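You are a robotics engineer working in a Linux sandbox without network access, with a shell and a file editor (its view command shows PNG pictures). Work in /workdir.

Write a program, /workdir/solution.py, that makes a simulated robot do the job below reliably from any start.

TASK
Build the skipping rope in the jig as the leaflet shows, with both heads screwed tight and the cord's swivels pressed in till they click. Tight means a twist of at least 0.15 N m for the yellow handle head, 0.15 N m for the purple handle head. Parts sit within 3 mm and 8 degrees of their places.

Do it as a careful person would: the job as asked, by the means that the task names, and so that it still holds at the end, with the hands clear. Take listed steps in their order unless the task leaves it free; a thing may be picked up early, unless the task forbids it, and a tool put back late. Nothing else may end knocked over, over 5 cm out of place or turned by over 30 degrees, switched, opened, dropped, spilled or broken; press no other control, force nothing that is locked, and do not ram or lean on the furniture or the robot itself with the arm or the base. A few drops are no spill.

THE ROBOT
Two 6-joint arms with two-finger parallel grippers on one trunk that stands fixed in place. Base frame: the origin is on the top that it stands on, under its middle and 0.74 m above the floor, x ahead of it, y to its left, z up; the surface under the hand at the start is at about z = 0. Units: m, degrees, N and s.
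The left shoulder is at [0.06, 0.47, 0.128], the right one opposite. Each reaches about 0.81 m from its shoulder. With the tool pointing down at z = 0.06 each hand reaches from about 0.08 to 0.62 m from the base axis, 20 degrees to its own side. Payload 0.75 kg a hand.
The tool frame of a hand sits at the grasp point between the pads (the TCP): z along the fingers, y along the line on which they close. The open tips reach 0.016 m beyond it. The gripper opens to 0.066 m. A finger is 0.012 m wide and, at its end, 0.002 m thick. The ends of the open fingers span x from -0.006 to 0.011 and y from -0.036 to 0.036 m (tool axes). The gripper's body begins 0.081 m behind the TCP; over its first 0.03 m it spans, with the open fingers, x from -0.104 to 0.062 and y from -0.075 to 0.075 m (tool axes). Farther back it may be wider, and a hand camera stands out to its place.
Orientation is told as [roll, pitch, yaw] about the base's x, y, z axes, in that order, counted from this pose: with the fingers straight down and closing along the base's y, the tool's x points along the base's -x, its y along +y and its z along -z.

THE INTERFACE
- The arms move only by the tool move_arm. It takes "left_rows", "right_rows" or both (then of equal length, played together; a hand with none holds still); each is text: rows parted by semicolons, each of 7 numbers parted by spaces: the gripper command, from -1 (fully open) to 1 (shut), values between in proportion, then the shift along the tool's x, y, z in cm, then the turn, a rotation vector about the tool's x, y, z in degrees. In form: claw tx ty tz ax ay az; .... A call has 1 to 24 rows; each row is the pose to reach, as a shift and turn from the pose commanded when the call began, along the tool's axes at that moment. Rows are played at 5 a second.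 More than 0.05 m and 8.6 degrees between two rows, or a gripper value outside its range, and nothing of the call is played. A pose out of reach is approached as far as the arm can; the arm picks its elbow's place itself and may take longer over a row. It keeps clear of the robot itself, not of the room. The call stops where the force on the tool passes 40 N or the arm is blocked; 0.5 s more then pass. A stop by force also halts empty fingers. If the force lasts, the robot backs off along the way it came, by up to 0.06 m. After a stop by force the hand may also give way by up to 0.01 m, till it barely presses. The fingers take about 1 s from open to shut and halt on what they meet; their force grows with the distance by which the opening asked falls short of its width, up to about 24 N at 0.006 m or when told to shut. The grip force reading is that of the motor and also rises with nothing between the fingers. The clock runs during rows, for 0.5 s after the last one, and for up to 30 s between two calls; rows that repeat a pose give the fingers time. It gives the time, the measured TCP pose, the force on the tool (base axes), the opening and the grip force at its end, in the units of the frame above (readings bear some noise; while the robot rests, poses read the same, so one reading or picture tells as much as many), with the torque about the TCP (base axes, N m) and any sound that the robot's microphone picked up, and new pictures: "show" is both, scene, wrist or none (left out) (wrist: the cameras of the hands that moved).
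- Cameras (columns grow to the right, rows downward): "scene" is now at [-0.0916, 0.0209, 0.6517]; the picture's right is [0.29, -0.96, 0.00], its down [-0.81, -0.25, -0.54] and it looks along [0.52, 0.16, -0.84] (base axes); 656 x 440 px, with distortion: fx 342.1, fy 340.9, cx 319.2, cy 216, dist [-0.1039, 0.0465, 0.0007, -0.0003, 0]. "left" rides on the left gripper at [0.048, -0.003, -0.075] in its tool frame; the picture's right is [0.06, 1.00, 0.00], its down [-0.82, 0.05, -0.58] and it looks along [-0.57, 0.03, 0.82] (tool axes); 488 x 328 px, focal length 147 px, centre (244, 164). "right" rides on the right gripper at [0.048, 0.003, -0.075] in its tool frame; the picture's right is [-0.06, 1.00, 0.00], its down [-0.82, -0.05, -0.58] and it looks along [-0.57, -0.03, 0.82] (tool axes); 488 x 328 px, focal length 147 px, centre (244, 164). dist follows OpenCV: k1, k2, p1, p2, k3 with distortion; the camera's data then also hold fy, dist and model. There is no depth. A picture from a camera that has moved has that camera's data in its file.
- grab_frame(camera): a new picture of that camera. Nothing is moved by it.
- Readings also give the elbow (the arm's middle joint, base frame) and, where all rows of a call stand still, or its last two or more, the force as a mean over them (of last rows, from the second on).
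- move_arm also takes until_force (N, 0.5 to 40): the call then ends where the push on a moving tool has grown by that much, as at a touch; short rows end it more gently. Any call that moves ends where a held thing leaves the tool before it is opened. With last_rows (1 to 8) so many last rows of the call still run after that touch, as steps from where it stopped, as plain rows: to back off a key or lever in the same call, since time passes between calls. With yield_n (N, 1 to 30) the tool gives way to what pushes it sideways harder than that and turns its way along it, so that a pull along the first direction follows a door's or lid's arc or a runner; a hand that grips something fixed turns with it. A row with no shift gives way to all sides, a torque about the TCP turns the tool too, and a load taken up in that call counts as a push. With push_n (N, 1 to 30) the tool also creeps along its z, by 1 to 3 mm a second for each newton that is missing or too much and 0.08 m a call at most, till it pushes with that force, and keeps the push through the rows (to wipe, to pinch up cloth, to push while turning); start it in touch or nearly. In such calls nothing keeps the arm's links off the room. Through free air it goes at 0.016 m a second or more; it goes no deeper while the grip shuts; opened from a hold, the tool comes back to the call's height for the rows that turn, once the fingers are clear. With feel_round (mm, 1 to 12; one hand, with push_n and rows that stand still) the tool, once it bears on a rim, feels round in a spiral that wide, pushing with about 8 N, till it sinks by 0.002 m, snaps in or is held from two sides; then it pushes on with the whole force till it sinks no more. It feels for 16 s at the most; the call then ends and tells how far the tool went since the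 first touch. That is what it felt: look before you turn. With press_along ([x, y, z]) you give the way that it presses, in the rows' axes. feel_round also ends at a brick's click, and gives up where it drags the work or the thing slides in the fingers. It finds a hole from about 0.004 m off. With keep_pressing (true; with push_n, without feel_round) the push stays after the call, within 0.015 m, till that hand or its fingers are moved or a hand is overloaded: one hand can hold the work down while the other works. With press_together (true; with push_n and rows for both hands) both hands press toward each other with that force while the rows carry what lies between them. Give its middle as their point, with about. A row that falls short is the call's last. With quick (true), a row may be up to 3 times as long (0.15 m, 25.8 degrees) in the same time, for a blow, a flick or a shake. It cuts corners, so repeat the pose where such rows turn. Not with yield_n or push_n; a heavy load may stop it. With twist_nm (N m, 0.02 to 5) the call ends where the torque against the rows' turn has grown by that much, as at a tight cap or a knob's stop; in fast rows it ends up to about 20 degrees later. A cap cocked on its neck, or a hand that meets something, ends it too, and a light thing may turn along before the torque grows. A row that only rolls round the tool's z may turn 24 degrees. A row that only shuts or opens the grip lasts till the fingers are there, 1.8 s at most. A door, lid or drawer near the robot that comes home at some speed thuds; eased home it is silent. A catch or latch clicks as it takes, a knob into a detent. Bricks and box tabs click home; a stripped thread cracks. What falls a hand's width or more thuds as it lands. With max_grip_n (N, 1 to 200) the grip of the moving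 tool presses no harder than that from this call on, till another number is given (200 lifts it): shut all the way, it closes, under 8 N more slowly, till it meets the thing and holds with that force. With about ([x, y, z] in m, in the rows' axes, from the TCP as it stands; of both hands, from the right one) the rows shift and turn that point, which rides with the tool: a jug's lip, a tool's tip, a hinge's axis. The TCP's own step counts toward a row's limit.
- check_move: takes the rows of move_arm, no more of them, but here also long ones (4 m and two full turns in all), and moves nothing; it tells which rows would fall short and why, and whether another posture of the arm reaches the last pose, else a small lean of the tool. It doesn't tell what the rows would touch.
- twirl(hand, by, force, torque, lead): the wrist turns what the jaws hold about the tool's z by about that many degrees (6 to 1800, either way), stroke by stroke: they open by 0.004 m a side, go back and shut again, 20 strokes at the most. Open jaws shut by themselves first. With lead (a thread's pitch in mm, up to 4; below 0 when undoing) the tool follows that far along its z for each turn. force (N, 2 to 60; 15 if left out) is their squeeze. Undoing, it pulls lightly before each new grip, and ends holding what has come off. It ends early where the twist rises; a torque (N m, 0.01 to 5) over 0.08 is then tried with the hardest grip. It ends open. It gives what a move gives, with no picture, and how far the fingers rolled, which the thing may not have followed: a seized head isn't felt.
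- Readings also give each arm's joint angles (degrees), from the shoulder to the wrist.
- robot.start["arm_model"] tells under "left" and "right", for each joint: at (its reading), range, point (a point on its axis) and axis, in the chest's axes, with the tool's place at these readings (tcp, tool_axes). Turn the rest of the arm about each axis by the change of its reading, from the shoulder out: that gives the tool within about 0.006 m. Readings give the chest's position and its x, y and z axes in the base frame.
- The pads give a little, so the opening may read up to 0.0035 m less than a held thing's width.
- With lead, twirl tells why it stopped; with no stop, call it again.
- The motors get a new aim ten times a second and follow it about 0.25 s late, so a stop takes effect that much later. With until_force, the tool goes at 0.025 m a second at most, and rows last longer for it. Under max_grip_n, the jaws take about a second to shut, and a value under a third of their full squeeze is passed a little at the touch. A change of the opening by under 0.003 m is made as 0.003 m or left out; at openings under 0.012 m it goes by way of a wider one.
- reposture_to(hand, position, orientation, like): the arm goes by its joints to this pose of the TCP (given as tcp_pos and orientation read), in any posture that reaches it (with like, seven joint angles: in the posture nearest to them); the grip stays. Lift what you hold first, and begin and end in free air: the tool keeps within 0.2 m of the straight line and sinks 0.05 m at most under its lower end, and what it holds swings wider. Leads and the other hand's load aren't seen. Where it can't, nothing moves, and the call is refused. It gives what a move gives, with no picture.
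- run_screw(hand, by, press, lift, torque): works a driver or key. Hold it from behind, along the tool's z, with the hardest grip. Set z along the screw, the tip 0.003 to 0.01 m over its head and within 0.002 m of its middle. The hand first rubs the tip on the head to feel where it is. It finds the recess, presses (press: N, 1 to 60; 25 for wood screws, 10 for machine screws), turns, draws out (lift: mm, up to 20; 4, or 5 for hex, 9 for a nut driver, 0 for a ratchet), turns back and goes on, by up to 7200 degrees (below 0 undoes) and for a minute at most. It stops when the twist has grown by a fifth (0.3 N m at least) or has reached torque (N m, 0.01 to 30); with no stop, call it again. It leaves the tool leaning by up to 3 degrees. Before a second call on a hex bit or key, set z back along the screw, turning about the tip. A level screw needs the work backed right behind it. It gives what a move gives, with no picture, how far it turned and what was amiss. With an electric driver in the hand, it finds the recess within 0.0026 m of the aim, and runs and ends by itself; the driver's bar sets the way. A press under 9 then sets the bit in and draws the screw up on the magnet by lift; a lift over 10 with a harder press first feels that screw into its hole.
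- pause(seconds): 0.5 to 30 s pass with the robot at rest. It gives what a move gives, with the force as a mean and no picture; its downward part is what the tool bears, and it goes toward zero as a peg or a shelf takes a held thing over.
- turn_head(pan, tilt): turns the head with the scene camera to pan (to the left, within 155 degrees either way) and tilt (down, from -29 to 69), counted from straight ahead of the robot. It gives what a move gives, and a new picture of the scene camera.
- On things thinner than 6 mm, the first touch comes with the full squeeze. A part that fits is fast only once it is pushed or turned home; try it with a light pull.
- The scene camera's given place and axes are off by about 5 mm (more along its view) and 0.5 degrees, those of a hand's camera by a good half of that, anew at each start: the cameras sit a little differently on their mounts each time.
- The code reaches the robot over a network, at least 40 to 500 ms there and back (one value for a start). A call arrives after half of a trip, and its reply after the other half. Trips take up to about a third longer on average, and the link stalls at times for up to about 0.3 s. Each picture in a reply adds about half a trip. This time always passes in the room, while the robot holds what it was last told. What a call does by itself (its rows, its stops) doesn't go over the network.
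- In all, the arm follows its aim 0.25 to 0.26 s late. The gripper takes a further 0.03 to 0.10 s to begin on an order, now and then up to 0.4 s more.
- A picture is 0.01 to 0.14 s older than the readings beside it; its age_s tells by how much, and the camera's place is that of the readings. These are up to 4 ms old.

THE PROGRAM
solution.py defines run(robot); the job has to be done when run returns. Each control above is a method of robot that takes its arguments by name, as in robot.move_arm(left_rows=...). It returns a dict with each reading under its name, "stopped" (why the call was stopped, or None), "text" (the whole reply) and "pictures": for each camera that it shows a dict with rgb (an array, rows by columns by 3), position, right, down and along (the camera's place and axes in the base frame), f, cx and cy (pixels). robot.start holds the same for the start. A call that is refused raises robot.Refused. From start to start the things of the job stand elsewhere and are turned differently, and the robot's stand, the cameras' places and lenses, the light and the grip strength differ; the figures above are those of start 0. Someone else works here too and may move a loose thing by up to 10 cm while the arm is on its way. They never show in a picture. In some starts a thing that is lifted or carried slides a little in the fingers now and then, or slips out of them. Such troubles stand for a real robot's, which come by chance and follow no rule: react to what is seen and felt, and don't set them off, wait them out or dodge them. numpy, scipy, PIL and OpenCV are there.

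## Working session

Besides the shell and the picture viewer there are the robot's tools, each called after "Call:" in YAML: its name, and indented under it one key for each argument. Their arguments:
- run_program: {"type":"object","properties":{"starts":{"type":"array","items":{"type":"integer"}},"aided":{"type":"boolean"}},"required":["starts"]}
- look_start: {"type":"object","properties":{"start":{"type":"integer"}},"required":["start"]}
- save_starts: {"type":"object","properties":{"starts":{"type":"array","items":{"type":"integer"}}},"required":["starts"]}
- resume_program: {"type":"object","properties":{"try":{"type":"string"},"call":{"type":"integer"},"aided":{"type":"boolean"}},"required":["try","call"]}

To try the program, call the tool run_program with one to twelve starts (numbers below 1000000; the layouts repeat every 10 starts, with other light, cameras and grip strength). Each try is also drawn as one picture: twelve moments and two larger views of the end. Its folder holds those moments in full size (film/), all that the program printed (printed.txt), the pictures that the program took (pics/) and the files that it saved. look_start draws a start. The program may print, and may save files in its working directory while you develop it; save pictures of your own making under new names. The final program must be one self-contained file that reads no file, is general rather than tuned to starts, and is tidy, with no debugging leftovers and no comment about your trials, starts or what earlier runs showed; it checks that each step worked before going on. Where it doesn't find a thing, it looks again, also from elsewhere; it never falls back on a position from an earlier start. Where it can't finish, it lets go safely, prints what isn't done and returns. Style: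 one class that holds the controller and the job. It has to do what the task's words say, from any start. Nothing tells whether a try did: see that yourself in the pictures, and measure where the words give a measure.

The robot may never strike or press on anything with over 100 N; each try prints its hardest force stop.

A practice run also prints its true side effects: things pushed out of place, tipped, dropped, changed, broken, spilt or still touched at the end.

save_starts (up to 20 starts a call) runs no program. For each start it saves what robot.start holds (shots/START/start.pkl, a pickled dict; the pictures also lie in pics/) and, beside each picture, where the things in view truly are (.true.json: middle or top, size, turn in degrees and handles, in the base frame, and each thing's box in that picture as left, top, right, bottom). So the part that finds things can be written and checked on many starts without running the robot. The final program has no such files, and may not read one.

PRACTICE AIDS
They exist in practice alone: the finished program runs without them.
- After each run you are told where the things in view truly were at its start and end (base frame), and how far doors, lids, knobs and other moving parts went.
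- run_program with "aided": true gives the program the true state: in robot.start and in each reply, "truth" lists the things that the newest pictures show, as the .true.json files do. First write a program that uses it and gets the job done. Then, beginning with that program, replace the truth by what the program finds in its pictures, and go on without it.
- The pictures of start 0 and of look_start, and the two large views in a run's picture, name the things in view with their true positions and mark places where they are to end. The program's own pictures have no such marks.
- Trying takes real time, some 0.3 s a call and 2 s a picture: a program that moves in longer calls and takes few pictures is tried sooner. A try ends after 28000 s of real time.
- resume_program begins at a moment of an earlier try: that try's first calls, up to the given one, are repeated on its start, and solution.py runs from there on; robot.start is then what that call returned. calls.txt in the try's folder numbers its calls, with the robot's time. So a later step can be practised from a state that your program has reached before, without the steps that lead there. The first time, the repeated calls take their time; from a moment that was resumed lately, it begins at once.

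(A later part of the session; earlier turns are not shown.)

```bash
cd /workdir && cat src/b_est.py
```

```text
class RopeBuilder:
    """The controller of both arms, the estimate of the scene, and the job."""

    def __init__(self, robot):
        self.robot, self.fallen = robot, False
        self.state, self.covariance = np.zeros(0), np.zeros((0, 0))
        self.shake = self.reserve(6)
        self.things, self.furniture = [], [prism(lathe((35, 650)))]
        self.overview = self.new_camera("scene", None, [4 * MM, 4 * MM, 7 * MM] + [0.5 * DEG] * 3)
        self.left, self.right = self.hands = [self.new_hand(side) for side in ("left", "right")]
        self.jig, self.rack = self.new_thing("jig"), self.new_thing("rack")
        self.cores, self.heads, self.swivels = ({colour: self.new_thing(kind, colour) for colour in POCKET}
                                                for kind in ("core", "head", "swivel"))
        for _, kind, colour in STACKING:
            self.new_thing(kind, colour)
        self.take_readings(robot.start)
        for hand in self.hands:
            hand.aim = hand.joints.copy()

    def new_camera(self, name, hand, doubt):
        camera = Record(name=name, kind="camera", parent=hand, slot=self.reserve(6), rest=None,
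                        edge_bias=self.reserve(len(TONES)), balance=None)
        self.forget(camera.slot, doubt)
        self.forget(camera.edge_bias, 0.2)
        self.state[camera.edge_bias] = list(TONES.values())
        return camera

    def new_hand(self, side):
        start = self.robot.start
        model, chest = start["arm_model"][side], np.array(start["chest position"])
        axes = np.array(model["axis"])[JOINTS]
        tool = pose(model["tcp"] + chest, Rotation.from_matrix(np.transpose(model["tool_axes"])).as_matrix())
        hand = Record(name=side, kind="hand", parent=None, slot=self.reserve(9), rest=tool, jaws=OPEN,
                      pivots=np.array(model["point"])[JOINTS] + chest, axes=axes / length(axes)[:, None],
                      rest_joints=np.radians(model["at"])[JOINTS], limits=np.radians(model["range"])[JOINTS])
        self.forget(hand.slot, [0.7 * DEG] * 3 + [2.5 * DEG] * 3 + [5 * MM] * 3)
        hand.camera = self.new_camera(side, hand, [2 * MM] * 3 + [0.3 * DEG] * 3)
        hand.camera.rest = np.linalg.inv(self.reported_tool(hand, start)) @ self.reported_camera(start["pictures"][side])
        return hand

    # -------------------------------------------------------------- kinematics

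    @staticmethod
    def forward(hand, joints):
        """The tool's pose at these joint angles, and the pivots and axes of the joints."""
        frame, pivots, axes = np.eye(4), [], []
        for pivot, axis, angle in zip(hand.pivots, hand.axes, joints - hand.rest_joints):
            pivots.append(apply(frame, pivot))
            axes.append(frame[:3, :3] @ axis)
            rotation = turn(axis * angle)
            frame = frame @ pose(pivot - rotation @ pivot, rotation)
        return frame @ hand.rest, np.array(pivots), np.array(axes)

    def inverse(self, hand, goal, joints):
        """The joint angles near the given ones that reach a pose, or None."""
        for _ in range(25):
            tool, pivots, axes = self.forward(hand, joints)
            error = gap(tool, goal)
            if np.abs(error).max() < 1e-5:
                return joints
            jacobian = np.c_[np.cross(axes, tool[:3, 3] - pivots), axes]
            step = np.linalg.solve(jacobian @ jacobian.T + 1e-7 * np.eye(6), jacobian @ error)
            joints = joints + step * min(1, 0.4 / np.abs(step).max())
        return None

    def joints_for(self, hand, goal, near):
        """The readings at which the tool truly is at the goal, or None."""
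        offsets, shift = np.split(self.state[hand.slot], [6])
        joints = self.inverse(hand, pose(-shift) @ goal, near + offsets)
        return None if joints is None else joints - offsets

    @staticmethod
    def reported_tool(hand, reply):
        rotation = Rotation.from_euler("xyz", reply[hand.name + "_orientation"], degrees=True).as_matrix()
        return pose(reply[hand.name + "_tcp_pos"], rotation) @ pointing((0, 0, 0), 0)

    @staticmethod
    def reported_camera(picture):
        axes = np.transpose([picture["right"], picture["down"], picture["along"]])
        return pose(picture["position"], Rotation.from_matrix(axes).as_matrix())

    def refine_joints(self, hand, tool):
        """Poses are reported more finely than joint angles."""
        joints = self.inverse(hand, tool, hand.joints)
        if joints is not None and np.abs(joints - hand.joints).max() < 2 * DEG:
            hand.joints = joints

    def take_readings(self, reply):
        for hand in self.hands:
            hand.joints = np.radians(reply[hand.name + "_joint angles"])[JOINTS]
            self.refine_joints(hand, self.reported_tool(hand, reply))
            hand.opening = reply[hand.name + "_gripper_width"]
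            hand.force, hand.moment = np.array(reply[hand.name + "_ft_force"]), np.array(reply[hand.name + "_moment"])
        return reply

    # ---------------------------------------------------------------- estimate

    def reserve(self, size):
        self.state = np.r_[self.state, np.zeros(size)]
        self.covariance = np.pad(self.covariance, (0, size))
        return np.arange(len(self.state) - size, len(self.state))

    def forget(self, slot, doubt):
        self.state[slot] = self.covariance[slot] = self.covariance[:, slot] = 0
        self.loosen(slot, doubt)

    def loosen(self, slot, doubt):
        self.covariance[slot, slot] += np.square(doubt)

    def new_thing(self, kind, colour=""):
        thing = Record(name=f"{colour} {kind}".strip(), kind=kind, colour=colour, slot=self.reserve(6),
                       found=False, clicked=False, parent=None, support=0.0, shown=0.0)
        self.things.append(thing)
        return thing

    def known(self):
        return [thing for thing in self.things if thing.found]

    def attach(self, thing, parent, rest, doubt):
        """Puts a thing at a pose in its parent's frame; doubt is in mm and degrees along that frame's axes."""
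        thing.found, thing.parent, thing.rest = True, parent, rest
        self.forget(thing.slot, np.multiply(doubt, [MM] * 3 + [DEG] * 3))

    def set_loose(self, thing, place):
        """Notes roughly where a part rests; one that lies may be propped up on something."""
        doubt = [6, 6, 5, 6, 6, 8] if is_lying(place) else [6, 6, 0, 0, 0, 8 * (thing.kind == "core")]
        self.attach(thing, None, place, doubt)

    def lose(self, thing):
        """Notes that a part is gone, and that things may have fallen over."""
        thing.found, thing.parent, self.fallen = False, None, True

    def hand_over(self, thing, parent, doubt):
        """Gives a thing another parent and leaves it where it is."""
        self.attach(thing, parent, np.linalg.inv(self.where(parent)) @ self.where(thing), doubt)

    def local(self, node, change=0):
        """A node's pose in its parent's frame."""
        values = self.state[node.slot] + change
        if node.kind == "hand":
            return pose(values[6:]) @ self.forward(node, node.joints + values[:6])[0]
        if node.kind == "camera":
            return node.rest @ moved(np.eye(4), values + self.state[self.shake])
        return moved(node.rest, values)

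    def where(self, node):
        """The estimated pose of a thing, a hand or a camera."""
        if node is None:
            return np.eye(4)
        return self.where(node.parent) @ self.local(node)

    def sway(self, node):
        """How a node moves with each entry of the state: shift at the origin and rotation, 6 x n."""
        if node is None:
            return np.zeros((6, len(self.state)))
        sway, parent = self.sway(node.parent), self.where(node.parent)
        back = np.linalg.inv(parent @ self.local(node))
        for index, nudge in zip(node.slot, 1e-6 * np.eye(len(node.slot))):
            change = parent @ self.local(node, nudge) @ back
            sway[:, index] = 1e6 * change[[0, 1, 2, 2, 0, 1], [3, 3, 3, 1, 2, 0]]
        if node.kind == "camera":
            sway[:, self.shake] = sway[:, node.slot]
        return sway

    # ------------------------------------------------------------------ vision

    def snap(self, camera):
        """Takes a picture, balanced in colour on the table."""
        picture = self.robot.grab_frame(camera=camera.name)["pictures"][camera.name]
        if camera.parent:
            self.refine_joints(camera.parent, self.reported_camera(picture) @ np.linalg.inv(camera.rest))
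        else:
            camera.rest = self.reported_camera(picture)
        self.forget(self.shake, [0.15 * MM] * 3 + [0.05 * DEG] * 3)
        view = Record(camera=camera, image=picture["rgb"].astype(np.float32),
                      focal=np.array([picture["f"], picture.get("fy", picture["f"])]),
                      centre=np.array([picture["cx"], picture["cy"]]) - 0.5, distortion=picture.get("dist", np.zeros(5)))
        if camera.balance is None:
            table = block(range(150, 520, 10), range(-300, 600, 10), (0,))
            pixels = project(view, apply(np.linalg.inv(self.where(camera)), table))
            colours = sample(view.image, pixels[None, in_picture(view, pixels)])[0]
            colours = colours[colours[:, 1] > 80]
            camera.balance = np.float32([0.895, 1, 1.08] / np.median(colours / colours[:, 1:2], axis=0))
        view.image *= camera.balance
        return view

    def pieces(self):
        """Every convex piece in the scene: its owner, its points in the owner's frame, and its tone."""
        for thing in self.known():
            for points, tone in SHAPES[thing.kind]:
                if thing.kind == "ring" and thing.parent and thing.parent.kind == "hand":
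                    across = self.local(thing)[1, :3]
                    points = points + np.outer(points @ across, across) * (thing.parent.opening / (29 * MM) - 1)
                yield thing, points, thing.colour if tone == "own" else tone
        for hand in self.hands:
            for mirror in ([1, 1, 1], [1, -1, 1]):
                yield hand, (FINGER + [0, hand.opening / 2, 0]) * mirror, "dark"
                yield hand, (KNUCKLE + [0, hand.opening / 2, 0]) * mirror, None
            yield hand, PALM, None
            tool, pivots, _ = self.forward(hand, hand.joints)
            for link in ([1, 2], [2, 4]):
                ends = apply(np.linalg.inv(tool), pivots[link])
                yield hand, (ends[:, None] + block(*[(-28, 28)] * 3)).reshape(-1, 3), None

    def traces(self, view):
        """The whole outline of every piece in front of the camera."""
        back, places, traced = np.linalg.inv(self.where(view.camera)), {}, []
        for owner, points, tone in self.pieces():
            if id(owner) not in places:
                places[id(owner)] = back @ self.where(owner)
            points = apply(places[id(owner)], points)
            if points[:, 2].min() > 15 * MM:
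                outline = trace(view, points)
                outline.owner, outline.tone, outline.place = owner, tone, places[id(owner)]
                traced.append(outline)
        return traced

    @staticmethod
    def hides(other, outline):
        """Whether one piece may cover another's edge, or blend with it."""
        first, second = other.owner, outline.owner
        if other is outline or np.any(other.low > outline.high + 2) or np.any(other.high < outline.low - 2):
            return False
        if other.tone == outline.tone and outline.tone in POCKET:
            return not (first.kind == second.kind == "ring" and first.parent and first.parent is second.parent)
        if first is second or first.kind in FOOTPRINTS:
            return False
        if second.parent is first and second.kind in ("ring", "counter"):
            return other.depth < outline.depth + 30 * MM and np.ptp(other.spots, axis=0).max() > 40 * MM
        return second.kind in FOOTPRINTS or other.depth < outline.depth or other.tone == second.colour

    def visible(self, view, outline, traced):
        """Which points of an outline the picture should show as a clean edge."""
        owner, holder = outline.owner, outline.owner.parent
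        clear = in_picture(view, outline.pixels)
        if outline.tone is None or not clear.any():
            return clear & False
        heights = apply(np.linalg.inv(outline.place), outline.spots)[:, 2]
        if owner.kind == "hand":
            return clear & (np.abs(heights + 7 * MM) < 20 * MM) & (owner is view.camera.parent and owner.jaws > 40 * MM)
        if holder and holder.kind in FOOTPRINTS:
            clear &= heights + owner.rest[2, 3] > HEIGHT[holder.kind] - MM
        for other in traced:
            if other.tone == "bore":
                if outline.tone == "bore" and other.owner is owner and other is not outline:
                    clear &= (outside(other, outline.pixels) < -4) & (not holder or holder.kind == "hand")
            elif self.hides(other, outline):
                clear &= outside(other, outline.pixels) > 2
        return clear

    def outlines(self, view):
        """The edges that the picture should show, with how their pixels depend on the state."""
        eye, eye_sway, traced = self.where(view.camera), self.sway(view.camera), self.traces(view)
        sways, shown = {}, []
        for outline in traced:
            owner, clear = outline.owner, self.visible(view, outline, traced)
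            if clear.sum() < 5:
                continue
            if id(owner) not in sways:
                sways[id(owner)] = self.sway(owner) - eye_sway
            spots, pixels, normals = outline.spots[clear], outline.pixels[clear], outline.normals[clear]
            slope = np.stack([(project(view, spots + 1e-6 * axis) - pixels) * 1e6 for axis in eye[:3, :3]], -1)
            lever = np.concatenate([slope, np.cross(apply(eye, spots)[:, None], slope)], -1)
            tone, normals = (owner.colour, -normals) if outline.tone == "bore" else (outline.tone, normals)
            shown.append(Record(owner=owner, tone=tone, pixels=pixels, normals=normals, lever=lever,
                                sway=sways[id(owner)], whole=len(clear) * (outline.tone != "bore"),
                                scale=view.focal[0] / outline.depth))
        return shown

    def align(self, view):
        """Finds a rough fit among random draws from the estimate, where the doubt is too wide for edges."""
        outlines = [o for o in self.outlines(view) if o.tone not in ("any", "dark")]
        if not outlines:
            return
        values, vectors = np.linalg.eigh(self.covariance)
        root = vectors * np.sqrt(np.maximum(values, 0))
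        drift = np.concatenate([o.lever[::3] @ (o.sway @ root) for o in outlines])
        if np.percentile(np.sqrt(np.square(drift).sum((1, 2))), 97) < 1.5:
            return
        modes = np.linalg.svd(drift.reshape(-1, len(root)), full_matrices=False)[2][:6].T
        pixels, normals = (np.concatenate([getattr(o, key)[::3] for o in outlines]) for key in ("pixels", "normals"))
        tones = np.concatenate([[o.tone] * len(o.pixels[::3]) for o in outlines])
        best, random = np.zeros(6), np.random.default_rng(0)
        for spread, blur in ((1.3, 3.0), (0.5, 2.5), (0.25, 2.0), (0.12, 1.5), (0.06, 1.0)):
            draws = best + spread * np.r_[np.zeros((1, 6)), random.standard_normal((1200, 6))]
            trial = pixels + np.moveaxis(drift @ modes @ draws.T, -1, 0)
            scores = -0.15 * np.square(draws).sum(1)
            for tone in set(tones):
                level, mine = cv2.GaussianBlur(tone_of(view.image, tone), (0, 0), blur), tones == tone
                step = 1.3 * blur * normals[mine]
                scores += (sample(level, trial[:, mine] - step) - sample(level, trial[:, mine] + step)).sum(1)
            best = draws[scores.argmax()]
        self.state = self.state + root @ modes @ best

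    def fit(self, view):
        """Updates the estimate from a picture, and notes for each thing how much of it shows and agrees."""
        prior, unit = self.state.copy(), np.eye(len(self.state))
        self.align(view)
        for reach in (5.0, 3.0, 2.0, 1.5):
            information, pull, counts = 0 * unit, 0 * prior, {}
            for outline in self.outlines(view):
                bias = view.camera.edge_bias[list(TONES).index(outline.tone)]
                outline.pixels = outline.pixels + self.state[bias] * outline.normals
                edges, found = find_edges(view.image, outline, reach)
                tally = [np.sum(found & (np.abs(edges) < 1)), len(found), outline.whole]
                counts[id(outline.owner)] = counts.get(id(outline.owner), 0) + np.array(tally)
                if found.mean() < 0.4:
                    continue
                noise = 0.25 * reach
                weights = found / (noise ** 2 + edges ** 2)
                # The points of one outline share small errors, from the picture and from the shape's model.
                upright = outline.normals[:, 1:] ** [0, 1, 2]
                shared = np.c_[0.13 * outline.normals, np.full(len(edges), 0.13), 0.15 * MM * outline.scale * upright]
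                weighted = shared * weights[:, None]
                weights = np.diag(weights) - weighted @ np.linalg.solve(np.eye(6) + shared.T @ weighted, weighted.T)
                lever = np.c_[np.einsum("pi,pij->pj", outline.normals, outline.lever), np.ones(len(edges))]
                sway = np.vstack([outline.sway, unit[bias]])
                information += sway.T @ (lever.T @ weights @ lever) @ sway
                pull += sway.T @ (lever.T @ weights @ edges)
            covariance = np.linalg.solve(unit + self.covariance @ information, self.covariance)
            self.state = prior + covariance @ (pull + information @ (self.state - prior))
        self.covariance = (covariance + covariance.T) / 2
        for thing in self.things:
            agreeing, clear, whole = counts.get(id(thing), (0, 0, 1))
            thing.support, thing.shown = agreeing / max(clear, 1), clear / max(whole, 1)
        return view

    def look(self, camera):
        """Takes a picture and fits it; loose parts that are not where they were are sought in it."""
        view = self.snap(camera)
        for hand in self.hands:
            self.loosen(hand.slot[:6], 0.006 * DEG)
        before = self.state.copy(), self.covariance.copy()
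        self.fit(view)
        held = camera.parent and self.held(camera.parent)
        if held and held.support < 0.75:
            before = self.allow_for_slide(view, held, before)
        for thing in self.known():
            if self.is_loose(thing) and thing.shown > 0.6 and thing.support < 0.45:
                distance = length(gap(self.where(camera), self.where(thing))[:3])
                thing.found = view.focal[0] * 30 * MM / distance < 16
        finds = self.recognise(view)
        if finds:
            self.state, self.covariance = before
            for thing, place in finds:
                self.set_loose(thing, place)
            self.fit(view)
        return view

    def allow_for_slide(self, view, thing, before):
        """Fits again as if a held part had slid, and keeps that if it agrees better; returns the prior that holds."""
        support = thing.support
        self.state, self.covariance = before[0].copy(), before[1].copy()
        self.loosen(thing.slot[:5], [2 * MM, 0.3 * MM, 5 * MM, 0.5 * DEG, 2 * DEG])
        loosened = self.state.copy(), self.covariance.copy()
        self.fit(view)
        if thing.support > support + 0.15:
            return loosened
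        self.state, self.covariance = before
        self.fit(view)
        return before

    def other(self, hand):
        return self.right if hand is self.left else self.left

    def held(self, hand):
        return next((thing for thing in self.things if thing.parent is hand), None)

    @staticmethod
    def is_loose(thing):
        return thing.parent is None and thing.kind in GRIPS

    # ------------------------------------------------------------------ search

    def from_above(self, view, image, height):
        """A picture as it would look from straight above if all that it shows were at one height."""
        points = apply(np.linalg.inv(self.where(view.camera)), TABLE + height * UP)
        pixels = project(view, points)
        return sample(np.float32(image), pixels) * (in_picture(view, pixels) & (points[..., 2] > MM))

    def find_fixture(self, view, fixture):
        """Looks for the jig or the rack by its footprint."""
        footprint = FOOTPRINTS[fixture.kind]
        layers = [np.min([self.from_above(view, tone_of(view.image, tone), z * MM) for z in heights], 0)
                  for tone, heights, *_ in footprint]
        around = np.stack(np.meshgrid(*[np.arange(-136, 137, 2)] * 2, indexing="ij"), -1)
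        best = 0.4
        for heading in np.arange(-180, 180, 3) * DEG:
            scores = 1
            for layer, (_, _, middle, half, radius, wall) in zip(layers, footprint):
                beyond = np.abs(around @ turn(heading * UP)[:2, :2] - middle) - half
                out = length(np.maximum(beyond, 0)) + np.minimum(beyond.max(-1), 0) - radius
                inner, outer = (out < -1) & (out > -wall), (out > 2) & (out < 7)
                scores = scores * np.sqrt(np.maximum(sum_over(layer, inner / inner.sum() - outer / outer.sum()), 0))
            if scores.max() > best:
                best, spot = scores.max(), TABLE.reshape(-1, 3)[scores.argmax()]
                self.attach(fixture, None, standing(spot, heading), [10, 10, 0, 0, 0, 3])

    def boards(self, view, free):
        """The leaflets: large white things, which lean back from where they meet the table."""
        white, yellow, purple = (self.from_above(view, tone_of(view.image, tone) * free, 0) > 0.5
                                 for tone in ("white", "yellow", "purple"))
        printed = np.uint8(mean_over(white | yellow | purple, disc(4)) > 0.5)
        large = cv2.morphologyEx(printed, cv2.MORPH_OPEN, np.ones((33, 33)))
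        count, labels = cv2.connectedComponents(large)
        return [prism(TABLE[labels == label], top=0.3, taper=0.25)
                for label in range(1, count) if white[labels == label].mean() > 0.5]

    @staticmethod
    def attitudes(kind):
        """The ways in which a part can rest on a level surface, with its middle over the origin."""
        radius = 12 * MM if kind == "core" else SHAPES[kind][0][0][:, 0].max()
        lying = pose(radius * UP, turn([0, (94 if kind == "core" else 90) * DEG, 0])) @ pose(-HEIGHT[kind] / 2 * UP)
        headings = range(0, 180 if kind in ("ring", "counter") else 360, 6 if kind == "core" else 15)
        rolls = (-20, -160) if kind == "swivel" else (0,)
        return ([spun(heading) for heading in range(0, 90, 15 if kind == "core" else 90)]
                + [spun(heading) @ lying @ spun(roll) for heading in headings for roll in rolls])

    def floor_under(self, eye, spot):
        """The height of what a part rests on, if it is seen in line with a spot over the table."""
        for fixture in (self.jig, self.rack):
            top = prism(apply(self.where(fixture), SHAPES[fixture.kind][0][0]))
            if outside(top, spot + (eye - spot) * top.top / (eye - spot)[2]) < 0:
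                return top.top
        return 0.0

    def match(self, view, level, free, spot, kind):
        """How well a patch of colour agrees with the silhouette of a kind of part, and the part's pose."""
        eye = self.where(view.camera)
        floor, size = self.floor_under(eye[:3, 3], spot), 130 if kind == "core" else 48
        ray = (spot - eye[:3, 3]) * (1 - floor / (eye[2, 3] - spot[2]))
        facing = pose(eye[:3, 3], Rotation.align_vectors([ray], [UP])[0].as_matrix())
        rays = np.stack(np.meshgrid(*[np.arange(-size, size + 1) * MM] * 2, [length(ray)]), -1)[:, :, 0]
        pixels = project(view, apply(np.linalg.inv(eye) @ facing, rays))
        seen = sample(free, pixels) * in_picture(view, pixels)
        patch, best = sample(level, pixels) * seen, (0, None)
        coarse = length(ray) / view.focal[0] / MM
        for way in self.attitudes(kind)[:None if kind in ("core", "swivel") or (self.fallen and coarse < 1.3) else 1]:
            place = np.linalg.inv(facing) @ pose(np.r_[eye[:2, 3] + ray[:2], floor]) @ way
            mask, bore = np.zeros(seen.shape, np.uint8), int(kind == "ring")
            for points, tone in SHAPES[kind]:
                points, piece = apply(place, points), 0 * mask
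                paint(piece, points[:, :2] / points[:, 2:] * length(ray) / MM + size, 1)
                mask, bore = mask | piece * (tone == "own"), bore * piece if tone == "bore" else bore
            blurred, scores = cv2.GaussianBlur(np.float32(mask * (1 - bore)), (0, 0), coarse + 0.5), 0
            around = sum_over(patch ** 2, cv2.dilate(mask, disc(9))) + 1
            for edge in (0.5, 0.7):     # blur makes some colours look smaller
                model = np.clip(0.5 + 2 * (blurred - edge), 0, 1)
                whole = around + sum_over(0.35 + 0.65 * seen, model ** 2)
                scores = np.maximum(scores, 2 * sum_over(patch, model) / whole)
            scores *= (length(rays[..., :2]) < 0.45 * size * MM) * (1 if way[2, 2] > 0.5 else 0.98)
            if scores.max() > best[0]:
                middle = apply(place, HEIGHT[kind] / 2 * UP)
                sight = facing[:3, :3] @ (middle / middle[2] * length(ray) + rays.reshape(-1, 3)[scores.argmax()] * [1, 1, 0])
                drop = floor + apply(way, HEIGHT[kind] / 2 * UP)[2] - eye[2, 3]
                best = scores.max(), pose(np.r_[eye[:2, 3] + sight[:2] * drop / sight[2], floor]) @ way
        return best

    def unexplained(self, view, tones=None):
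        """A mask of the picture without the known things; of the fixtures only pieces in these tones count."""
        taken = np.zeros(view.image.shape[:2], np.uint8)
        for outline in self.traces(view):
            if tones is None or outline.owner.kind not in FOOTPRINTS or outline.tone in tones:
                paint(taken, outline.corners, 1)
        return np.float32(1 - cv2.dilate(taken, disc(2)))

    def recognise(self, view):
        """Seeks the missing parts among the patches of colour that no known thing explains: [(part, pose)]."""
        missing = [thing for thing in self.things if thing.kind in GRIPS and not thing.found]
        if not missing:
            return []
        boards, eye, candidates = self.boards(view, self.unexplained(view)), self.where(view.camera), []
        for colour in sorted({thing.colour for thing in missing}):
            level = cv2.medianBlur(tone_of(view.image, colour), 3)
            free = self.unexplained(view, None if colour == "white" else (colour, "wood"))
            for board in boards:
                paint(free, project(view, apply(np.linalg.inv(eye), board.corners)), 0)
            density = mean_over(mean_over(self.from_above(view, level * free, 15 * MM), disc(7)), disc(2))
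            peaks = (density > 0.35) & (density == cv2.dilate(density, disc(12)))
            peaks &= length(TABLE - eye[:3, 3]) < view.focal[0] * 30 * MM / 9
            for spot in TABLE[peaks & (density < 0.9999)] + 15 * MM * UP:
                if all(outside(board, spot) > 0 for board in self.furniture):
                    for kind in sorted({thing.kind for thing in missing if thing.colour == colour}):
                        candidates.append((*self.match(view, level, free, spot, kind), kind, colour))
        finds, spots = [], []
        for score, place, kind, colour in sorted(candidates, key=lambda candidate: -candidate[0]):
            if score < 0.82:
                break
            spot = apply(place, HEIGHT[kind] / 2 * UP)
            takers = [thing for thing in missing if (thing.kind, thing.colour) == (kind, colour)]
            if takers and all(length(spot - other) > 24 * MM for other in spots):
                missing = [thing for thing in missing if thing is not takers[0]]
                finds.append((takers[0], place))
                spots.append(spot)
        return finds

    def brightness(self, view, thing, points):
        """How bright the picture is at a two-dimensional array of points on a thing."""
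        place = np.linalg.inv(self.where(view.camera)) @ self.where(thing)
        return sample(view.image, project(view, apply(place, points))).mean(-1)

    def is_upside_down(self, view, head):
        """Whether a standing head shows its wide thread where its top is thought to be."""
        inner, outer = np.median(self.brightness(view, head, [lathe((5.2, 38)), lathe((10, 38))]), 1)
        return inner < 0.8 * outer

    def read_display(self, view, counter):
        """The heading in which one looks straight at the counter's dark display, or None if an edge of it is hidden."""
        place = self.where(counter)
        angles = bearing(apply(np.linalg.inv(place), self.where(view.camera)[:3, 3])) + np.arange(-62, 63) * DEG
        wall = np.array([[[17 * np.cos(a), 17 * np.sin(a), z] for z in range(8, 27)] for a in angles]) * MM
        levels = np.percentile(self.brightness(view, counter, wall), 30, axis=1)
        rises = np.convolve(np.log(levels + 5), np.sign(np.arange(7, -8, -1)) / 7, "valid")
        scores = np.maximum(-rises[:-42], 0) * np.maximum(rises[42:], 0)
        return bearing(place[:, 0]) + angles[28 + scores.argmax()] + np.pi if scores.max() > 0.2 ** 2 else None
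```

```bash
cd /workdir && cat src/c_move.py
```

```text
    # ------------------------------------------------------------------ motion

    def rows(self, hand, aims):
        """The rows that lead an arm through a list of joint aims."""
        origin = np.linalg.inv(self.forward(hand, hand.aim)[0])
        rows = []
        for aim in aims:
            step = gap(np.eye(4), origin @ self.forward(hand, aim)[0])
            rows.append(" ".join(f"{v:.4f}" for v in (1 - 2 * hand.jaws / OPEN, *step[:3] * 100, *step[3:] / DEG)))
        return {hand.name + "_rows": ";".join(rows)}

    def clears_robot(self, hand, tool, margin):
        """Whether the arm stays off the robot's own body with the tool there, or by a margin nearer its shoulder."""
        inward = (hand.pivots[0] - tool[:3, 3]) * [1, 1, 0]
        joints = self.posture(hand, pose(margin * inward / length(inward)) @ tool)
        return joints is not None and "would meet" not in self.robot.check_move(**self.rows(hand, [joints]))["text"]

    def play(self, hand, aims, **options):
        """Sends an arm through a list of joint aims."""
        reply, held = self.take_readings(self.robot.move_arm(**self.rows(hand, aims), **options)), self.held(hand)
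        stop = reply["stopped"] or ("out of reach" if "out of reach" in reply["text"] else None)
        hand.aim = hand.joints if stop else aims[-1]
        if held and held.kind == "swivel":
            held.clicked |= "snap" in reply["text"] or "click" in reply["text"]
        if stop and "torque" not in stop:
            raise RuntimeError(f"the {hand.name} hand stopped: {stop}")
        if held and not self.has_grip(hand):
            raise RuntimeError(f"the {held.name} has slipped out of the fingers")
        return reply

    @staticmethod
    def has_grip(hand):
        return hand.opening > 10 * MM

    def follow(self, hand, track, **options):
        """Moves an arm along joint readings, aiming ahead by what the joints' friction takes."""
        track = np.array([hand.joints, *track])
        lead, aims = np.clip(hand.aim - hand.joints, -FRICTION / 2, FRICTION / 2), []
        for before, joints in zip(track, track[1:]):
            lead = np.clip(lead + 8 * (joints - before), -0.8 * FRICTION, 0.8 * FRICTION)
            aims.append(joints + lead)
        reply = self.play(hand, aims, **options)
        if not reply["stopped"]:
            hand.aim = hand.aim + 0.6 * (np.abs(lead) > 0.75 * FRICTION) * (hand.joints - track[-1])
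        return reply

    @staticmethod
    def heading_of(hand, tool):
        """A tool's heading, counted so that it lies within half a turn of the arm's own direction."""
        outward = bearing(tool[:3, 3] - hand.pivots[0])
        return outward + wrapped(bearing(tool[:, 1]) - 90 * DEG - outward)

    def line(self, hand, start, goal):
        """Closely spaced tool poses from one pose to another."""
        spin = self.heading_of(hand, goal) - self.heading_of(hand, start)
        step = gap(start, moved(goal, np.r_[0, 0, 0, -spin * UP]))
        count = int(max(length(step[:3]) / (12 * MM), (abs(spin) + length(step[3:])) / (6 * DEG))) + 2
        return [moved(moved(start, share * step), np.r_[0, 0, 0, share * spin * UP]) for share in np.linspace(0, 1, count)]

    def route(self, hand, tools, pace=30 * MM, **options):
        """Moves through closely spaced tool poses, easing in and out."""
        track, rows = [hand.joints], [0.0]
        for before, tool in zip(tools, tools[1:]):
            track.append(self.joints_for(hand, tool, track[-1]))
            if track[-1] is None:
                raise RuntimeError(f"the {hand.name} hand cannot reach {tool[:3, 3].round(3)}")
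            step = gap(before, tool)
            rows.append(rows[-1] + 1.6 * max(length(step[:3]) / pace, length(step[3:]) / (7 * DEG), 1e-6))
        calls = int(rows[-1] / 22) + 1
        shares = (1 - np.cos(np.linspace(0, np.pi, int(rows[-1] / calls) + 3)[1:])) / 2
        for call in range(calls):
            joints = [np.interp((call + shares) * rows[-1] / calls, rows, column) for column in np.transpose(track)]
            reply = self.follow(hand, np.transpose(joints), **options)
        return reply

    def glide(self, hand, goal, pace=30 * MM, **options):
        return self.route(hand, self.line(hand, self.where(hand), goal), pace, **options)

    def body(self, hand, jaws):
        """Points on a hand and on what it holds, in the tool's frame."""
        held = [apply(self.local(thing), points[::len(points) // 32 + 1])
                for thing in self.known() if thing.parent is hand for points, _ in SHAPES[thing.kind]]
        return np.vstack([GRIPPER, JAW + [0, jaws / 2, 0], (JAW + [0, jaws / 2, 0]) * [1, -1, 1], *held])

    def obstacles(self, hand, *exempt):
        """What stands on the table, as upright prisms."""
        prisms = list(self.furniture)
        for thing in self.known():
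            if thing.parent is not hand and not any(thing is other for other in exempt):
                place = self.where(thing)
                prisms += [prism(apply(place, points[::3 if len(points) > 8 else 1]))
                           for points, tone in SHAPES[thing.kind] if tone in ("own", "wood", None)]
        return prisms

    @staticmethod
    def room(points, obstacles):
        """The least distance between points and obstacles."""
        return min([np.maximum(outside(each, points), points[:, 2] - each.top).min() for each in obstacles], default=1)

    def round_furniture(self, hand, start, goal, body):
        """Tool poses from start to goal that swerve round what is tall."""
        tools = self.line(hand, start, goal)
        for tall in self.furniture:
            depths = ramped([max(0, 3 * MM - self.room(apply(tool, body), [tall])) for tool in tools])
            deepest = tools[depths.argmax()][:, 3]
            away = tall.walls[(tall.walls @ deepest).argmax(), :3] * [1, 1, 0]
            tools = [pose(depth * away) @ tool for tool, depth in zip(tools, depths)]
        return self.line(hand, start, tools[0]) + tools[1:-1] + self.line(hand, tools[-1], goal)

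    def over_things(self, hand, tools, body, margin=18 * MM):
        """Tool poses raised into one arch that clears the table and the things on it."""
        points = np.array([apply(tool, body) for tool in tools])
        lifts = np.maximum(margin - points[..., 2].min(1), 0)
        for obstacle in self.obstacles(hand)[len(self.furniture):]:
            needed = (obstacle.top + margin - points[..., 2]) * (outside(obstacle, points) < margin)
            lifts = np.maximum(lifts, needed.max(1))
        heights = lifts + np.array(tools)[:, 2, 3]
        heights = ramped(np.minimum(np.maximum.accumulate(heights), np.maximum.accumulate(heights[::-1])[::-1]))
        return [raised(tool, height - tool[2, 3]) for tool, height in zip(tools, heights)]

    def within_reach(self, hand, tool):
        """A tool pose, leaning as much farther outward as the arm needs to get there."""
        axis = np.cross(tool[:3, 3] - hand.pivots[0], UP)
        for lean in range(0, 50, 2):
            leaning = moved(tool, np.r_[0, 0, 0, lean * DEG * axis / length(axis)])
            if self.leeway(hand, self.posture(hand, leaning)) > 4 * DEG:
                return leaning
        return tool

    def travel(self, hand, goal):
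        """Goes to the goal: round what is tall, and just high enough over everything else."""
        start, body = self.where(hand), self.body(hand, hand.opening)
        across = self.round_furniture(hand, start, goal, body)
        for _ in range(2):
            across = [self.within_reach(hand, tool) for tool in self.over_things(hand, across, body)]
        for leg in (self.line(hand, start, across[0]), across, self.line(hand, across[-1], goal)):
            if leg is across or np.abs(gap(leg[0], leg[-1])).max() > MM:
                self.route(hand, leg)

    def nudge(self, hand, change):
        """Turns some joints by small angles, while friction holds the others."""
        before, lead = hand.joints, hand.aim - hand.joints
        way = np.sign(change) * (np.abs(change) > 0.05 * DEG)
        lead = np.where(way, way * np.maximum(way * lead, 0.6 * FRICTION), np.clip(lead, -FRICTION / 3, FRICTION / 3))
        self.play(hand, [before + lead + share * change * np.abs(way) for share in (0.2, 0.6, 1)])
        sliding = way * (hand.joints - before) > 0.07 * DEG
        hand.aim = hand.aim + 0.6 * sliding * (hand.joints + 0.8 * way * FRICTION - hand.aim)

    def settle(self, hand, goal, point=(0, 0, 0), within=MM, slack=1.2 * MM):
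        """Brings a point that rides with the tool to where it is at the goal, with some slack in the shoulder."""
        target = self.joints_for(hand, goal, hand.joints)
        for _ in range(14):
            error = apply(goal, point) - apply(self.where(hand), point)
            levers = self.levers(hand, point)
            change = target - hand.joints
            rough = np.abs(change) > np.array([0.25, 9, 0.35, 0.9, 0.9, 1.0]) * DEG
            change *= rough * [1, 0, 1, 0, 0, 1]
            change[[1, 3, 4]] = np.linalg.solve(levers[[1, 3, 4]].T, error - change @ levers)
            sink = change[1] * levers[1]
            if not rough.any() and length(error - sink) < within and length(sink) < slack:
                break
            change[1] *= length(sink) > 0.8 * slack
            self.nudge(hand, change)

    def levers(self, hand, point):
        """How a point that rides with the tool moves with each joint."""
        tool, pivots, axes = self.forward(hand, hand.joints)
        return np.cross(axes, apply(tool, point) - pivots)

    def set_jaws(self, hand, width, force=200):
        """Opens or shuts the fingers, with the arm relaxed."""
        hand.jaws = width
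        return self.play(hand, [hand.joints] * (2 if width else 5), max_grip_n=force)

    def posture(self, hand, tool):
        """The joint readings for a tool pose with the elbow up, or None."""
        outward = bearing(tool[:3, 3] - hand.pivots[0])
        swing, roll = np.sign(hand.axes[[0, 5], 2]) * [outward, self.heading_of(hand, tool) - outward]
        return self.joints_for(hand, tool, np.array([swing, 0.3, 1.2, 0, 1.2, roll]))

    @staticmethod
    def leeway(hand, joints):
        """How near a posture, if there is one, comes to the end of a joint's range."""
        return -np.inf if joints is None else np.min([joints - hand.limits[:, 0], hand.limits[:, 1] - joints])

    def strain(self, hand, tool):
        """How awkward it is for an arm to hold the tool so; infinite where it cannot."""
        joints = self.posture(hand, tool)
        if self.leeway(hand, joints) < 4 * DEG or min(joints[2], joints[4]) < 22 * DEG:
            return np.inf
        return (25 * DEG / joints[2]) ** 2 + (25 * DEG / joints[4]) ** 2 + joints[3] ** 2 + 0.1 * joints[5] ** 2

    def cost(self, hand, tool, body, obstacles, wanted=9 * MM):
        """How awkward and crowded a tool pose is, with the way there and the lift after; infinite if it will not do."""
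        near = [each for each in obstacles if outside(each, tool[:3, 3]) < 0.12 + each.top]
        room = min(self.room(apply(tool, body - back * UP), near) for back in (0, STAND_OFF / 2, STAND_OFF))
        if room < -MM:
            return np.inf
        strain = max(self.strain(hand, raised(tool, lift)) for lift in (0, LIFT))
        return strain + 5 * max(0, 1 - room / wanted) ** 2

    def dip(self, hand, depth, force):
        """Lowers a held part by the shoulder alone, till it is that deep, meets that force or clicks; returns the depth."""
        down = np.eye(6)[1] / -self.levers(hand, (0, 0, 0))[1, 2]
        start, height, sunk = hand.joints, self.where(hand)[2, 3], 0.0
        aim = start + np.clip(hand.aim - start, -FRICTION / 3, FRICTION / 3)
        aim[1] = start[1] + 0.6 * FRICTION[1] * np.sign(down[1])
        for _ in range(int(depth / MM + 2 * force) + 4):
            aim, before = aim + np.where(down, 1.2 * MM * down, 0.7 * (start - hand.joints)), sunk
            self.play(hand, [aim] * 3)
            sunk = height - self.where(hand)[2, 3]
            if sunk > depth or self.held(hand).clicked or (hand.force[2] > force and sunk - before < 0.6 * MM):
                break
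        return sunk

    def relax(self, hand):
        """Eases off until an arm no longer presses."""
        self.play(hand, np.linspace(hand.aim, hand.joints, 7)[1:])

    def roll(self, hand, angle, step=20 * DEG, **options):
        """Turns the last joint alone, till the tool is that far anticlockwise of the arm's own direction."""
        last = np.r_[hand.aim[:5], angle * np.sign(hand.axes[5, 2])]
        count = min(24, int(abs(last[5] - hand.aim[5]) / step) + 1)
        return self.play(hand, np.linspace(hand.aim, last, count + 1)[1:], **options)

    def outward(self, hand, position, turned=0.0, lean=0.0):
        """A tool pose that heads away from the arm's shoulder."""
        return pointing(position, bearing(position - hand.pivots[0]) + turned * DEG, lean * DEG)
```

```bash
cd /workdir && sed -n 1,260p src/d_job.py
```

```text
    # ----------------------------------------------------------------- looking

    def park(self, hand):
        """Takes a hand up and to its own side, out of the scene camera's way."""
        spot = hand.pivots[0] * [1, 1, 0] + ((0.17, 0.13, 0.24) if hand is self.left else (0.24, 0.1, 0.24))
        if length(self.where(hand)[:3, 3] - spot) > 20 * MM:
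            self.travel(hand, self.outward(hand, spot))

    def watch_jig(self):
        """Places the right hand so that its camera sees the handles from the side."""
        spot = apply(self.where(self.jig), (0.16, -0.11, 0.19))
        if length(self.where(self.right)[:3, 3] - spot) > 20 * MM:
            self.travel(self.right, pointing(spot, bearing(self.where(self.jig)[:3, 3] - spot), 50 * DEG))

    def watch_across(self, hand, worker):
        """Places a hand so that its camera sees the other hand's fingers from near by and from their side."""
        work, body, obstacles = self.where(worker), self.body(hand, OPEN), self.obstacles(hand)
        taken, options = KDTree(apply(work, self.body(worker, OPEN))), []
        for turned, distance in itertools.product(range(-30, 31, 15), (0.11, 0.14, 0.17, 0.21, 0.25)):
            tool = self.outward(hand, np.r_[work[:2, 3], 0.2], turned, 50)
            tool = pose(distance * np.cross(UP, tool[:3, 1])) @ tool
            if taken.query(apply(tool, body))[0].min() > 35 * MM:
                cost = self.cost(hand, tool, body, obstacles, 30 * MM)
                options.append((cost + 20 * distance + 4 * (tool[:, 1] @ work[:, 1]) ** 2, tool))
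        cost, tool = min(options, key=lambda option: option[0], default=(np.inf, None))
        if cost < np.inf:
            self.set_jaws(hand, OPEN)
            self.travel(hand, tool)

    def survey(self):
        """Finds everything, and learns the arms' errors by looking at it from several sides."""
        for hand in self.hands:
            tool = self.where(hand)
            inward = 0.1 * (hand.pivots[0] - tool[:3, 3])
            self.glide(hand, pose((*inward[:2], max(0, 0.23 - tool[2, 3]))) @ tool)
            self.park(hand)
        for pan in (20, 0, 40, -20):
            self.take_readings(self.robot.turn_head(pan=pan, tilt=56))
            view = self.snap(self.overview)
            for fixture in (self.jig, self.rack):
                if not fixture.found:
                    self.find_fixture(view, fixture)
            self.furniture += self.boards(view, self.unexplained(view)) * self.jig.found
            if self.jig.found and self.rack.found:
                break
        else:
            raise RuntimeError("the jig or the rack is nowhere to be seen")
        for thing in self.things:
            if (thing.kind, thing.colour) in RACK_SLOTS:
                slot = pose(np.multiply(RACK_SLOTS[thing.kind, thing.colour], MM))
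                self.attach(thing, self.rack, slot, [0.5, 0.5, 0.2, 0.5, 0.5, 0])
        self.look(self.overview)
        self.look(self.left.camera)
        jig, rack = self.where(self.jig)[:3, 3], self.where(self.rack)[:3, 3]
        parts = (jig + self.left.pivots[0] * [1, 1, 0]) / 2 + (0.1, 0.08, 0)
        for hand, spot, turned, lean in [
                (self.left, parts + (0, 0.08, 0.17), 20, 0), (self.left, parts + (0.03, -0.04, 0.12), 0, 0),
                (self.left, parts + (-0.02, -0.08, 0.16), -70, 0), (self.left, jig + (0, 0.03, 0.12), 40, 0),
                (self.left, jig + (-0.02, 0.05, 0.12), 0, 25), (self.left, parts + (0, 0, 0.2), 0, 0),
                (self.right, rack + (0.02, -0.04, 0.22), -30, 0), (self.right, rack + (0, 0, 0.19), 45, 0)]:
            self.travel(hand, self.outward(hand, spot, turned, lean))
            self.look(hand.camera)
        self.park(self.right)

    def find(self, hand, thing):
        """Looks from one place after another until a missing part turns up."""
        if not thing.found:
            self.look(hand.camera)
        if not thing.found:
            for each in self.hands:
                self.park(each)
            self.look(self.overview)
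        inward = -np.sign(hand.pivots[0, 1])
        for reach, swing in itertools.product((0.3, 0.42, 0.2), (30, 55, 80, 0, -30)):
            if thing.found:
                return
            spot = hand.pivots[0] * [1, 1, 0] + turn(inward * swing * DEG * UP) @ (reach, 0, 0.2)
            if self.cost(hand, self.outward(hand, spot), self.body(hand, OPEN), self.obstacles(hand)) < 3:
                self.travel(hand, self.outward(hand, spot))
                self.look(hand.camera)
        if not thing.found:
            raise RuntimeError(f"the {thing.name} is nowhere to be seen")

    def stays(self, hand, thing):
        """Looks at a part and tells whether it still is where it was."""
        before = self.where(thing)
        self.loosen(thing.slot[:2], 0.5 * MM)
        view = self.look(hand.camera)
        if thing.support < 0.3 and thing.shown > 0.3:
            thing.found, thing.parent = False, None
        elif self.fallen and thing.kind == "head" and thing.rest[2, 2] > 0.7 and self.is_upside_down(view, thing):
            self.set_loose(thing, self.where(thing) @ pose(HEIGHT["head"] * UP, turn([np.pi, 0, 0])))
        return thing.found and length(gap(before, self.where(thing))[:3]) < 5 * MM

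    def is_seen(self, hand, thing):
        """Whether a hand's camera, or else another, shows a part where it is thought to be."""
        for camera in (hand.camera, self.other(hand).camera, self.overview):
            view = self.snap(camera)
            before = self.state.copy(), self.covariance.copy()
            self.fit(view)
            if thing.shown > 0.1 and thing.support > 0.55:
                return True
            self.state, self.covariance = before
        return False

    # ---------------------------------------------------------------- handling

    def choose_grasp(self, hand, thing, leans, seats=()):
        """The tool pose on a part that leaves most room around the hand and also suits one of its seats, or None."""
        grip, place = GRIPS[thing.kind], self.where(thing)
        body, obstacles = self.body(hand, grip.width), self.obstacles(hand, thing, thing.parent)
        height, options = grip.height * (0.87 if is_lying(place) else 1), []
        for lean, heading in itertools.product(leans, grip.headings if seats else ALL_ROUND):
            tool = place @ pointing(height * UP, heading * DEG, lean * DEG)
            short = max(grip.short, (apply(tool, body)[:, 2].min() - 2 * MM) / min(tool[2, 2], -0.5))
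            if tool[2, 2] > -0.5 or short > 13 * MM:
                continue
            tool = tool @ pose(-short * UP)
            cost = self.cost(hand, tool, body, obstacles)
            if cost < np.inf and seats:
                cost += min(self.cost(hand, seat @ np.linalg.inv(place) @ tool, body, obstacles) for seat in seats)
                cost += ((heading - 90) / 42) ** 6 * (grip.headings != ALL_ROUND)
            options.append((cost + abs(lean) / 60 + 50 * tool[2, 1] ** 2, [tool]))
        return self.first_clear(hand, options)

    def first_clear(self, hand, options):
        """Of (cost, tool poses) options the cheapest that keeps off the robot's body: its first pose, or None."""
        for cost, tools in sorted(options, key=lambda option: option[0]):
            if cost < np.inf and all(self.clears_robot(hand, tool @ pose(-STAND_OFF * UP), 8 * MM)
                                     and self.clears_robot(hand, tool, 3 * MM) for tool in tools):
                return tools[0]
        return None

    def grasp(self, hand, thing, leans, seats=()):
        """Makes one attempt to take hold of a part; returns whether the hand has it."""
        grip, tool = GRIPS[thing.kind], self.choose_grasp(hand, thing, leans, seats)
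        if tool is None:
            raise RuntimeError(f"there is no way to take hold of the {thing.name}")
        self.travel(hand, tool @ pose(-STAND_OFF * UP))
        if not self.stays(hand, thing):
            return False
        tool = self.choose_grasp(hand, thing, leans, seats)
        if tool is None:
            return False
        if length(gap(self.where(hand), tool)[3:]) > 5 * DEG:
            self.travel(hand, tool @ pose(-STAND_OFF * UP))
        self.glide(hand, tool, 15 * MM)
        self.settle(hand, tool)
        self.set_jaws(hand, 0, grip.force)
        if not self.has_grip(hand):
            self.set_jaws(hand, grip.width)
            self.back_off(hand)
            self.lose(thing)
            return False
        self.hand_over(thing, hand, [1.5, 1.5, 1.5, 3, 2, 3] if is_lying(self.where(thing)) else [1, 1.5, 0.5, 1, 0.5, 0])
        spin = self.local(thing)[:3, 2] * 3 * DEG * (thing.kind == "core")
        self.covariance[np.ix_(thing.slot[3:], thing.slot[3:])] += np.outer(spin, spin)
        self.look(hand.camera)
        return True

    def fetch(self, hand, thing, seats=()):
        """Takes a part and lifts it; one that lies, or stands awkwardly, is first set upright on a free spot."""
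        grip = GRIPS[thing.kind]
        for _ in range(16):
            if thing.parent is not hand:
                self.set_jaws(hand, grip.width)
                self.find(hand, thing)
                ways = [(grip.leans, seats), ((0, -12, -24, 50, 60, 150), ()), ((75, 90, 105), ())]
                way = next((way for way in ways if self.choose_grasp(hand, thing, *way) is not None), ways[0])
                if self.grasp(hand, thing, *way):
                    self.glide(hand, raised(self.where(hand), LIFT), 10 * MM)
            elif min(grip.leans) - 8 < self.lean_on(thing) < max(grip.leans) + 8:
                return
            else:
                self.put_down(hand, thing)
        raise RuntimeError(f"the {thing.name} could not be picked up")

    def lean_on(self, thing):
        """The tool's lean, in degrees, at which a held part is upright."""
        across, _, along = self.local(thing)[:3, 2]
        return np.arctan2(along, -across) / DEG + 90

    def put_down(self, hand, thing):
        """Stands a held part where it is easy to take again; one that is held crosswise is laid there."""
        self.look(hand.camera)
        grip, lean = GRIPS[thing.kind], self.lean_on(thing)
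        upright = lean < 68 and thing.kind != "swivel"
        leans = (min(lean, 68 if thing.kind == "core" else 45), grip.leans[0]) if upright else (np.clip(lean - 90, -30, 45), -30)
        body, obstacles, inward = self.body(hand, grip.width), self.obstacles(hand), -np.sign(hand.pivots[0, 1])
        options = []
        for reach, swing, turned in itertools.product(range(220, 460, 40), range(-15, 61, 15), (0, 100, -100, 150, -150)):
            spot = hand.pivots[0] * [1, 1, 0] + turn(inward * swing * DEG * UP) @ (reach * MM, 0, 0)
            tools = [self.outward(hand, spot, turned, each) for each in leans]
            tools = [raised(tool, MM - apply(tools[0], body)[:, 2].min()) for tool in tools]
            options.append((sum(self.cost(hand, tool, body, obstacles, 30 * MM) for tool in tools), tools))
        tool = self.first_clear(hand, options)
        if tool is None:
            raise RuntimeError(f"there is no room to put down the {thing.name}")
        self.travel(hand, raised(tool, LIFT))
        if upright and thing.kind == "core":
            self.look(hand.camera)
            tool = self.come_to_rest(thing, tool @ self.local(thing)) @ np.linalg.inv(self.local(thing))
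        self.glide(hand, tool, 8 * MM)
        self.set_loose(thing, self.come_to_rest(thing, self.where(thing)))
        self.set_jaws(hand, grip.width)
        self.back_off(hand)
        self.look(hand.camera)

    @staticmethod
    def come_to_rest(thing, place):
        """The pose that a part takes on the table when it is let go just over it."""
        axis, middle = place[:3, 2], pose(HEIGHT[thing.kind] / 2 * UP)
        tip = np.cross(axis, axis * [1, 1, 0] if is_lying(place) else UP)
        place = moved(place @ middle, np.r_[0, 0, 0, tip]) @ np.linalg.inv(middle)
        return raised(place, -min(apply(place, points)[:, 2].min() for points, _ in SHAPES[thing.kind]))

    def at_ease(self, hand, thing, place, turned=0.0):
        """A place for a held round part, turned about its axis so that the hand heads outward."""
        heading = bearing(self.outward(hand, place[:3, 3], turned)[:, 1]) - bearing(self.local(thing)[1])
        return place @ standing((0, 0, 0), heading - bearing(place[:, 0]))

    def cost_to_seat(self, hand, thing, base, rest):
        tool = self.where(base) @ rest @ np.linalg.inv(self.local(thing))
        return self.cost(hand, tool, self.body(hand, GRIPS[thing.kind].width), self.obstacles(hand, base))

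    def hover(self, hand, thing, mouth, other):
        """Holds a part over the pose that mouth() gives, exactly on the arc along which a dip will lower it."""
        within = GRIPS[thing.kind].aim
        for visit in range(5):
            self.look(hand.camera)
            if not visit or within < MM:
                self.look(other)
            point = self.local(thing)[:3, 3]
            arc = self.levers(hand, point)[1] / self.levers(hand, point)[1, 2]
            error = gap(self.where(thing), mouth())[:3] + HOVER * arc
            if visit and length(error - error[2] * arc) < within and abs(error[2]) < 3 * MM:
                return
            goal = pose(HOVER * arc) @ mouth() @ np.linalg.inv(self.local(thing))
            if length(error) > 5 * MM or length(gap(self.where(hand), goal)[3:]) > 3 * DEG:
                self.glide(hand, goal, 8 * MM)
            self.settle(hand, goal, point, 0.7 * within, 2.5 * MM)

    def enter(self, hand, thing, mouth, other, lower):
        """Brings a part over the pose that mouth() gives and calls lower(), which tells whether it has gone in.

        If it has caught on the rim, it is tried again a little to one side, or a square one a little turned."""
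        self.travel(hand, raised(mouth(), 2 * HOVER) @ np.linalg.inv(self.local(thing)))
        offsets = [spun(angle) for angle in ((0, 4, -4) if thing.kind == "core" else (0, 0))]
        for offset in offsets + [pose(1.2 * MM * spun(angle)[:3, 0]) for angle in (0, 180, 90, 270)]:
            self.hover(hand, thing, lambda: mouth() @ offset, other)
            if lower(gap(mouth(), self.where(thing))[2]):
                return
            self.glide(hand, raised(self.where(hand), HOVER), 8 * MM)
        raise RuntimeError(f"the {thing.name} does not go into place")

    def let_go(self, hand, thing, parent, rest, doubt):
        self.attach(thing, parent, rest, doubt)
        self.set_jaws(hand, GRIPS[thing.kind].width)

    def back_off(self, hand):
```

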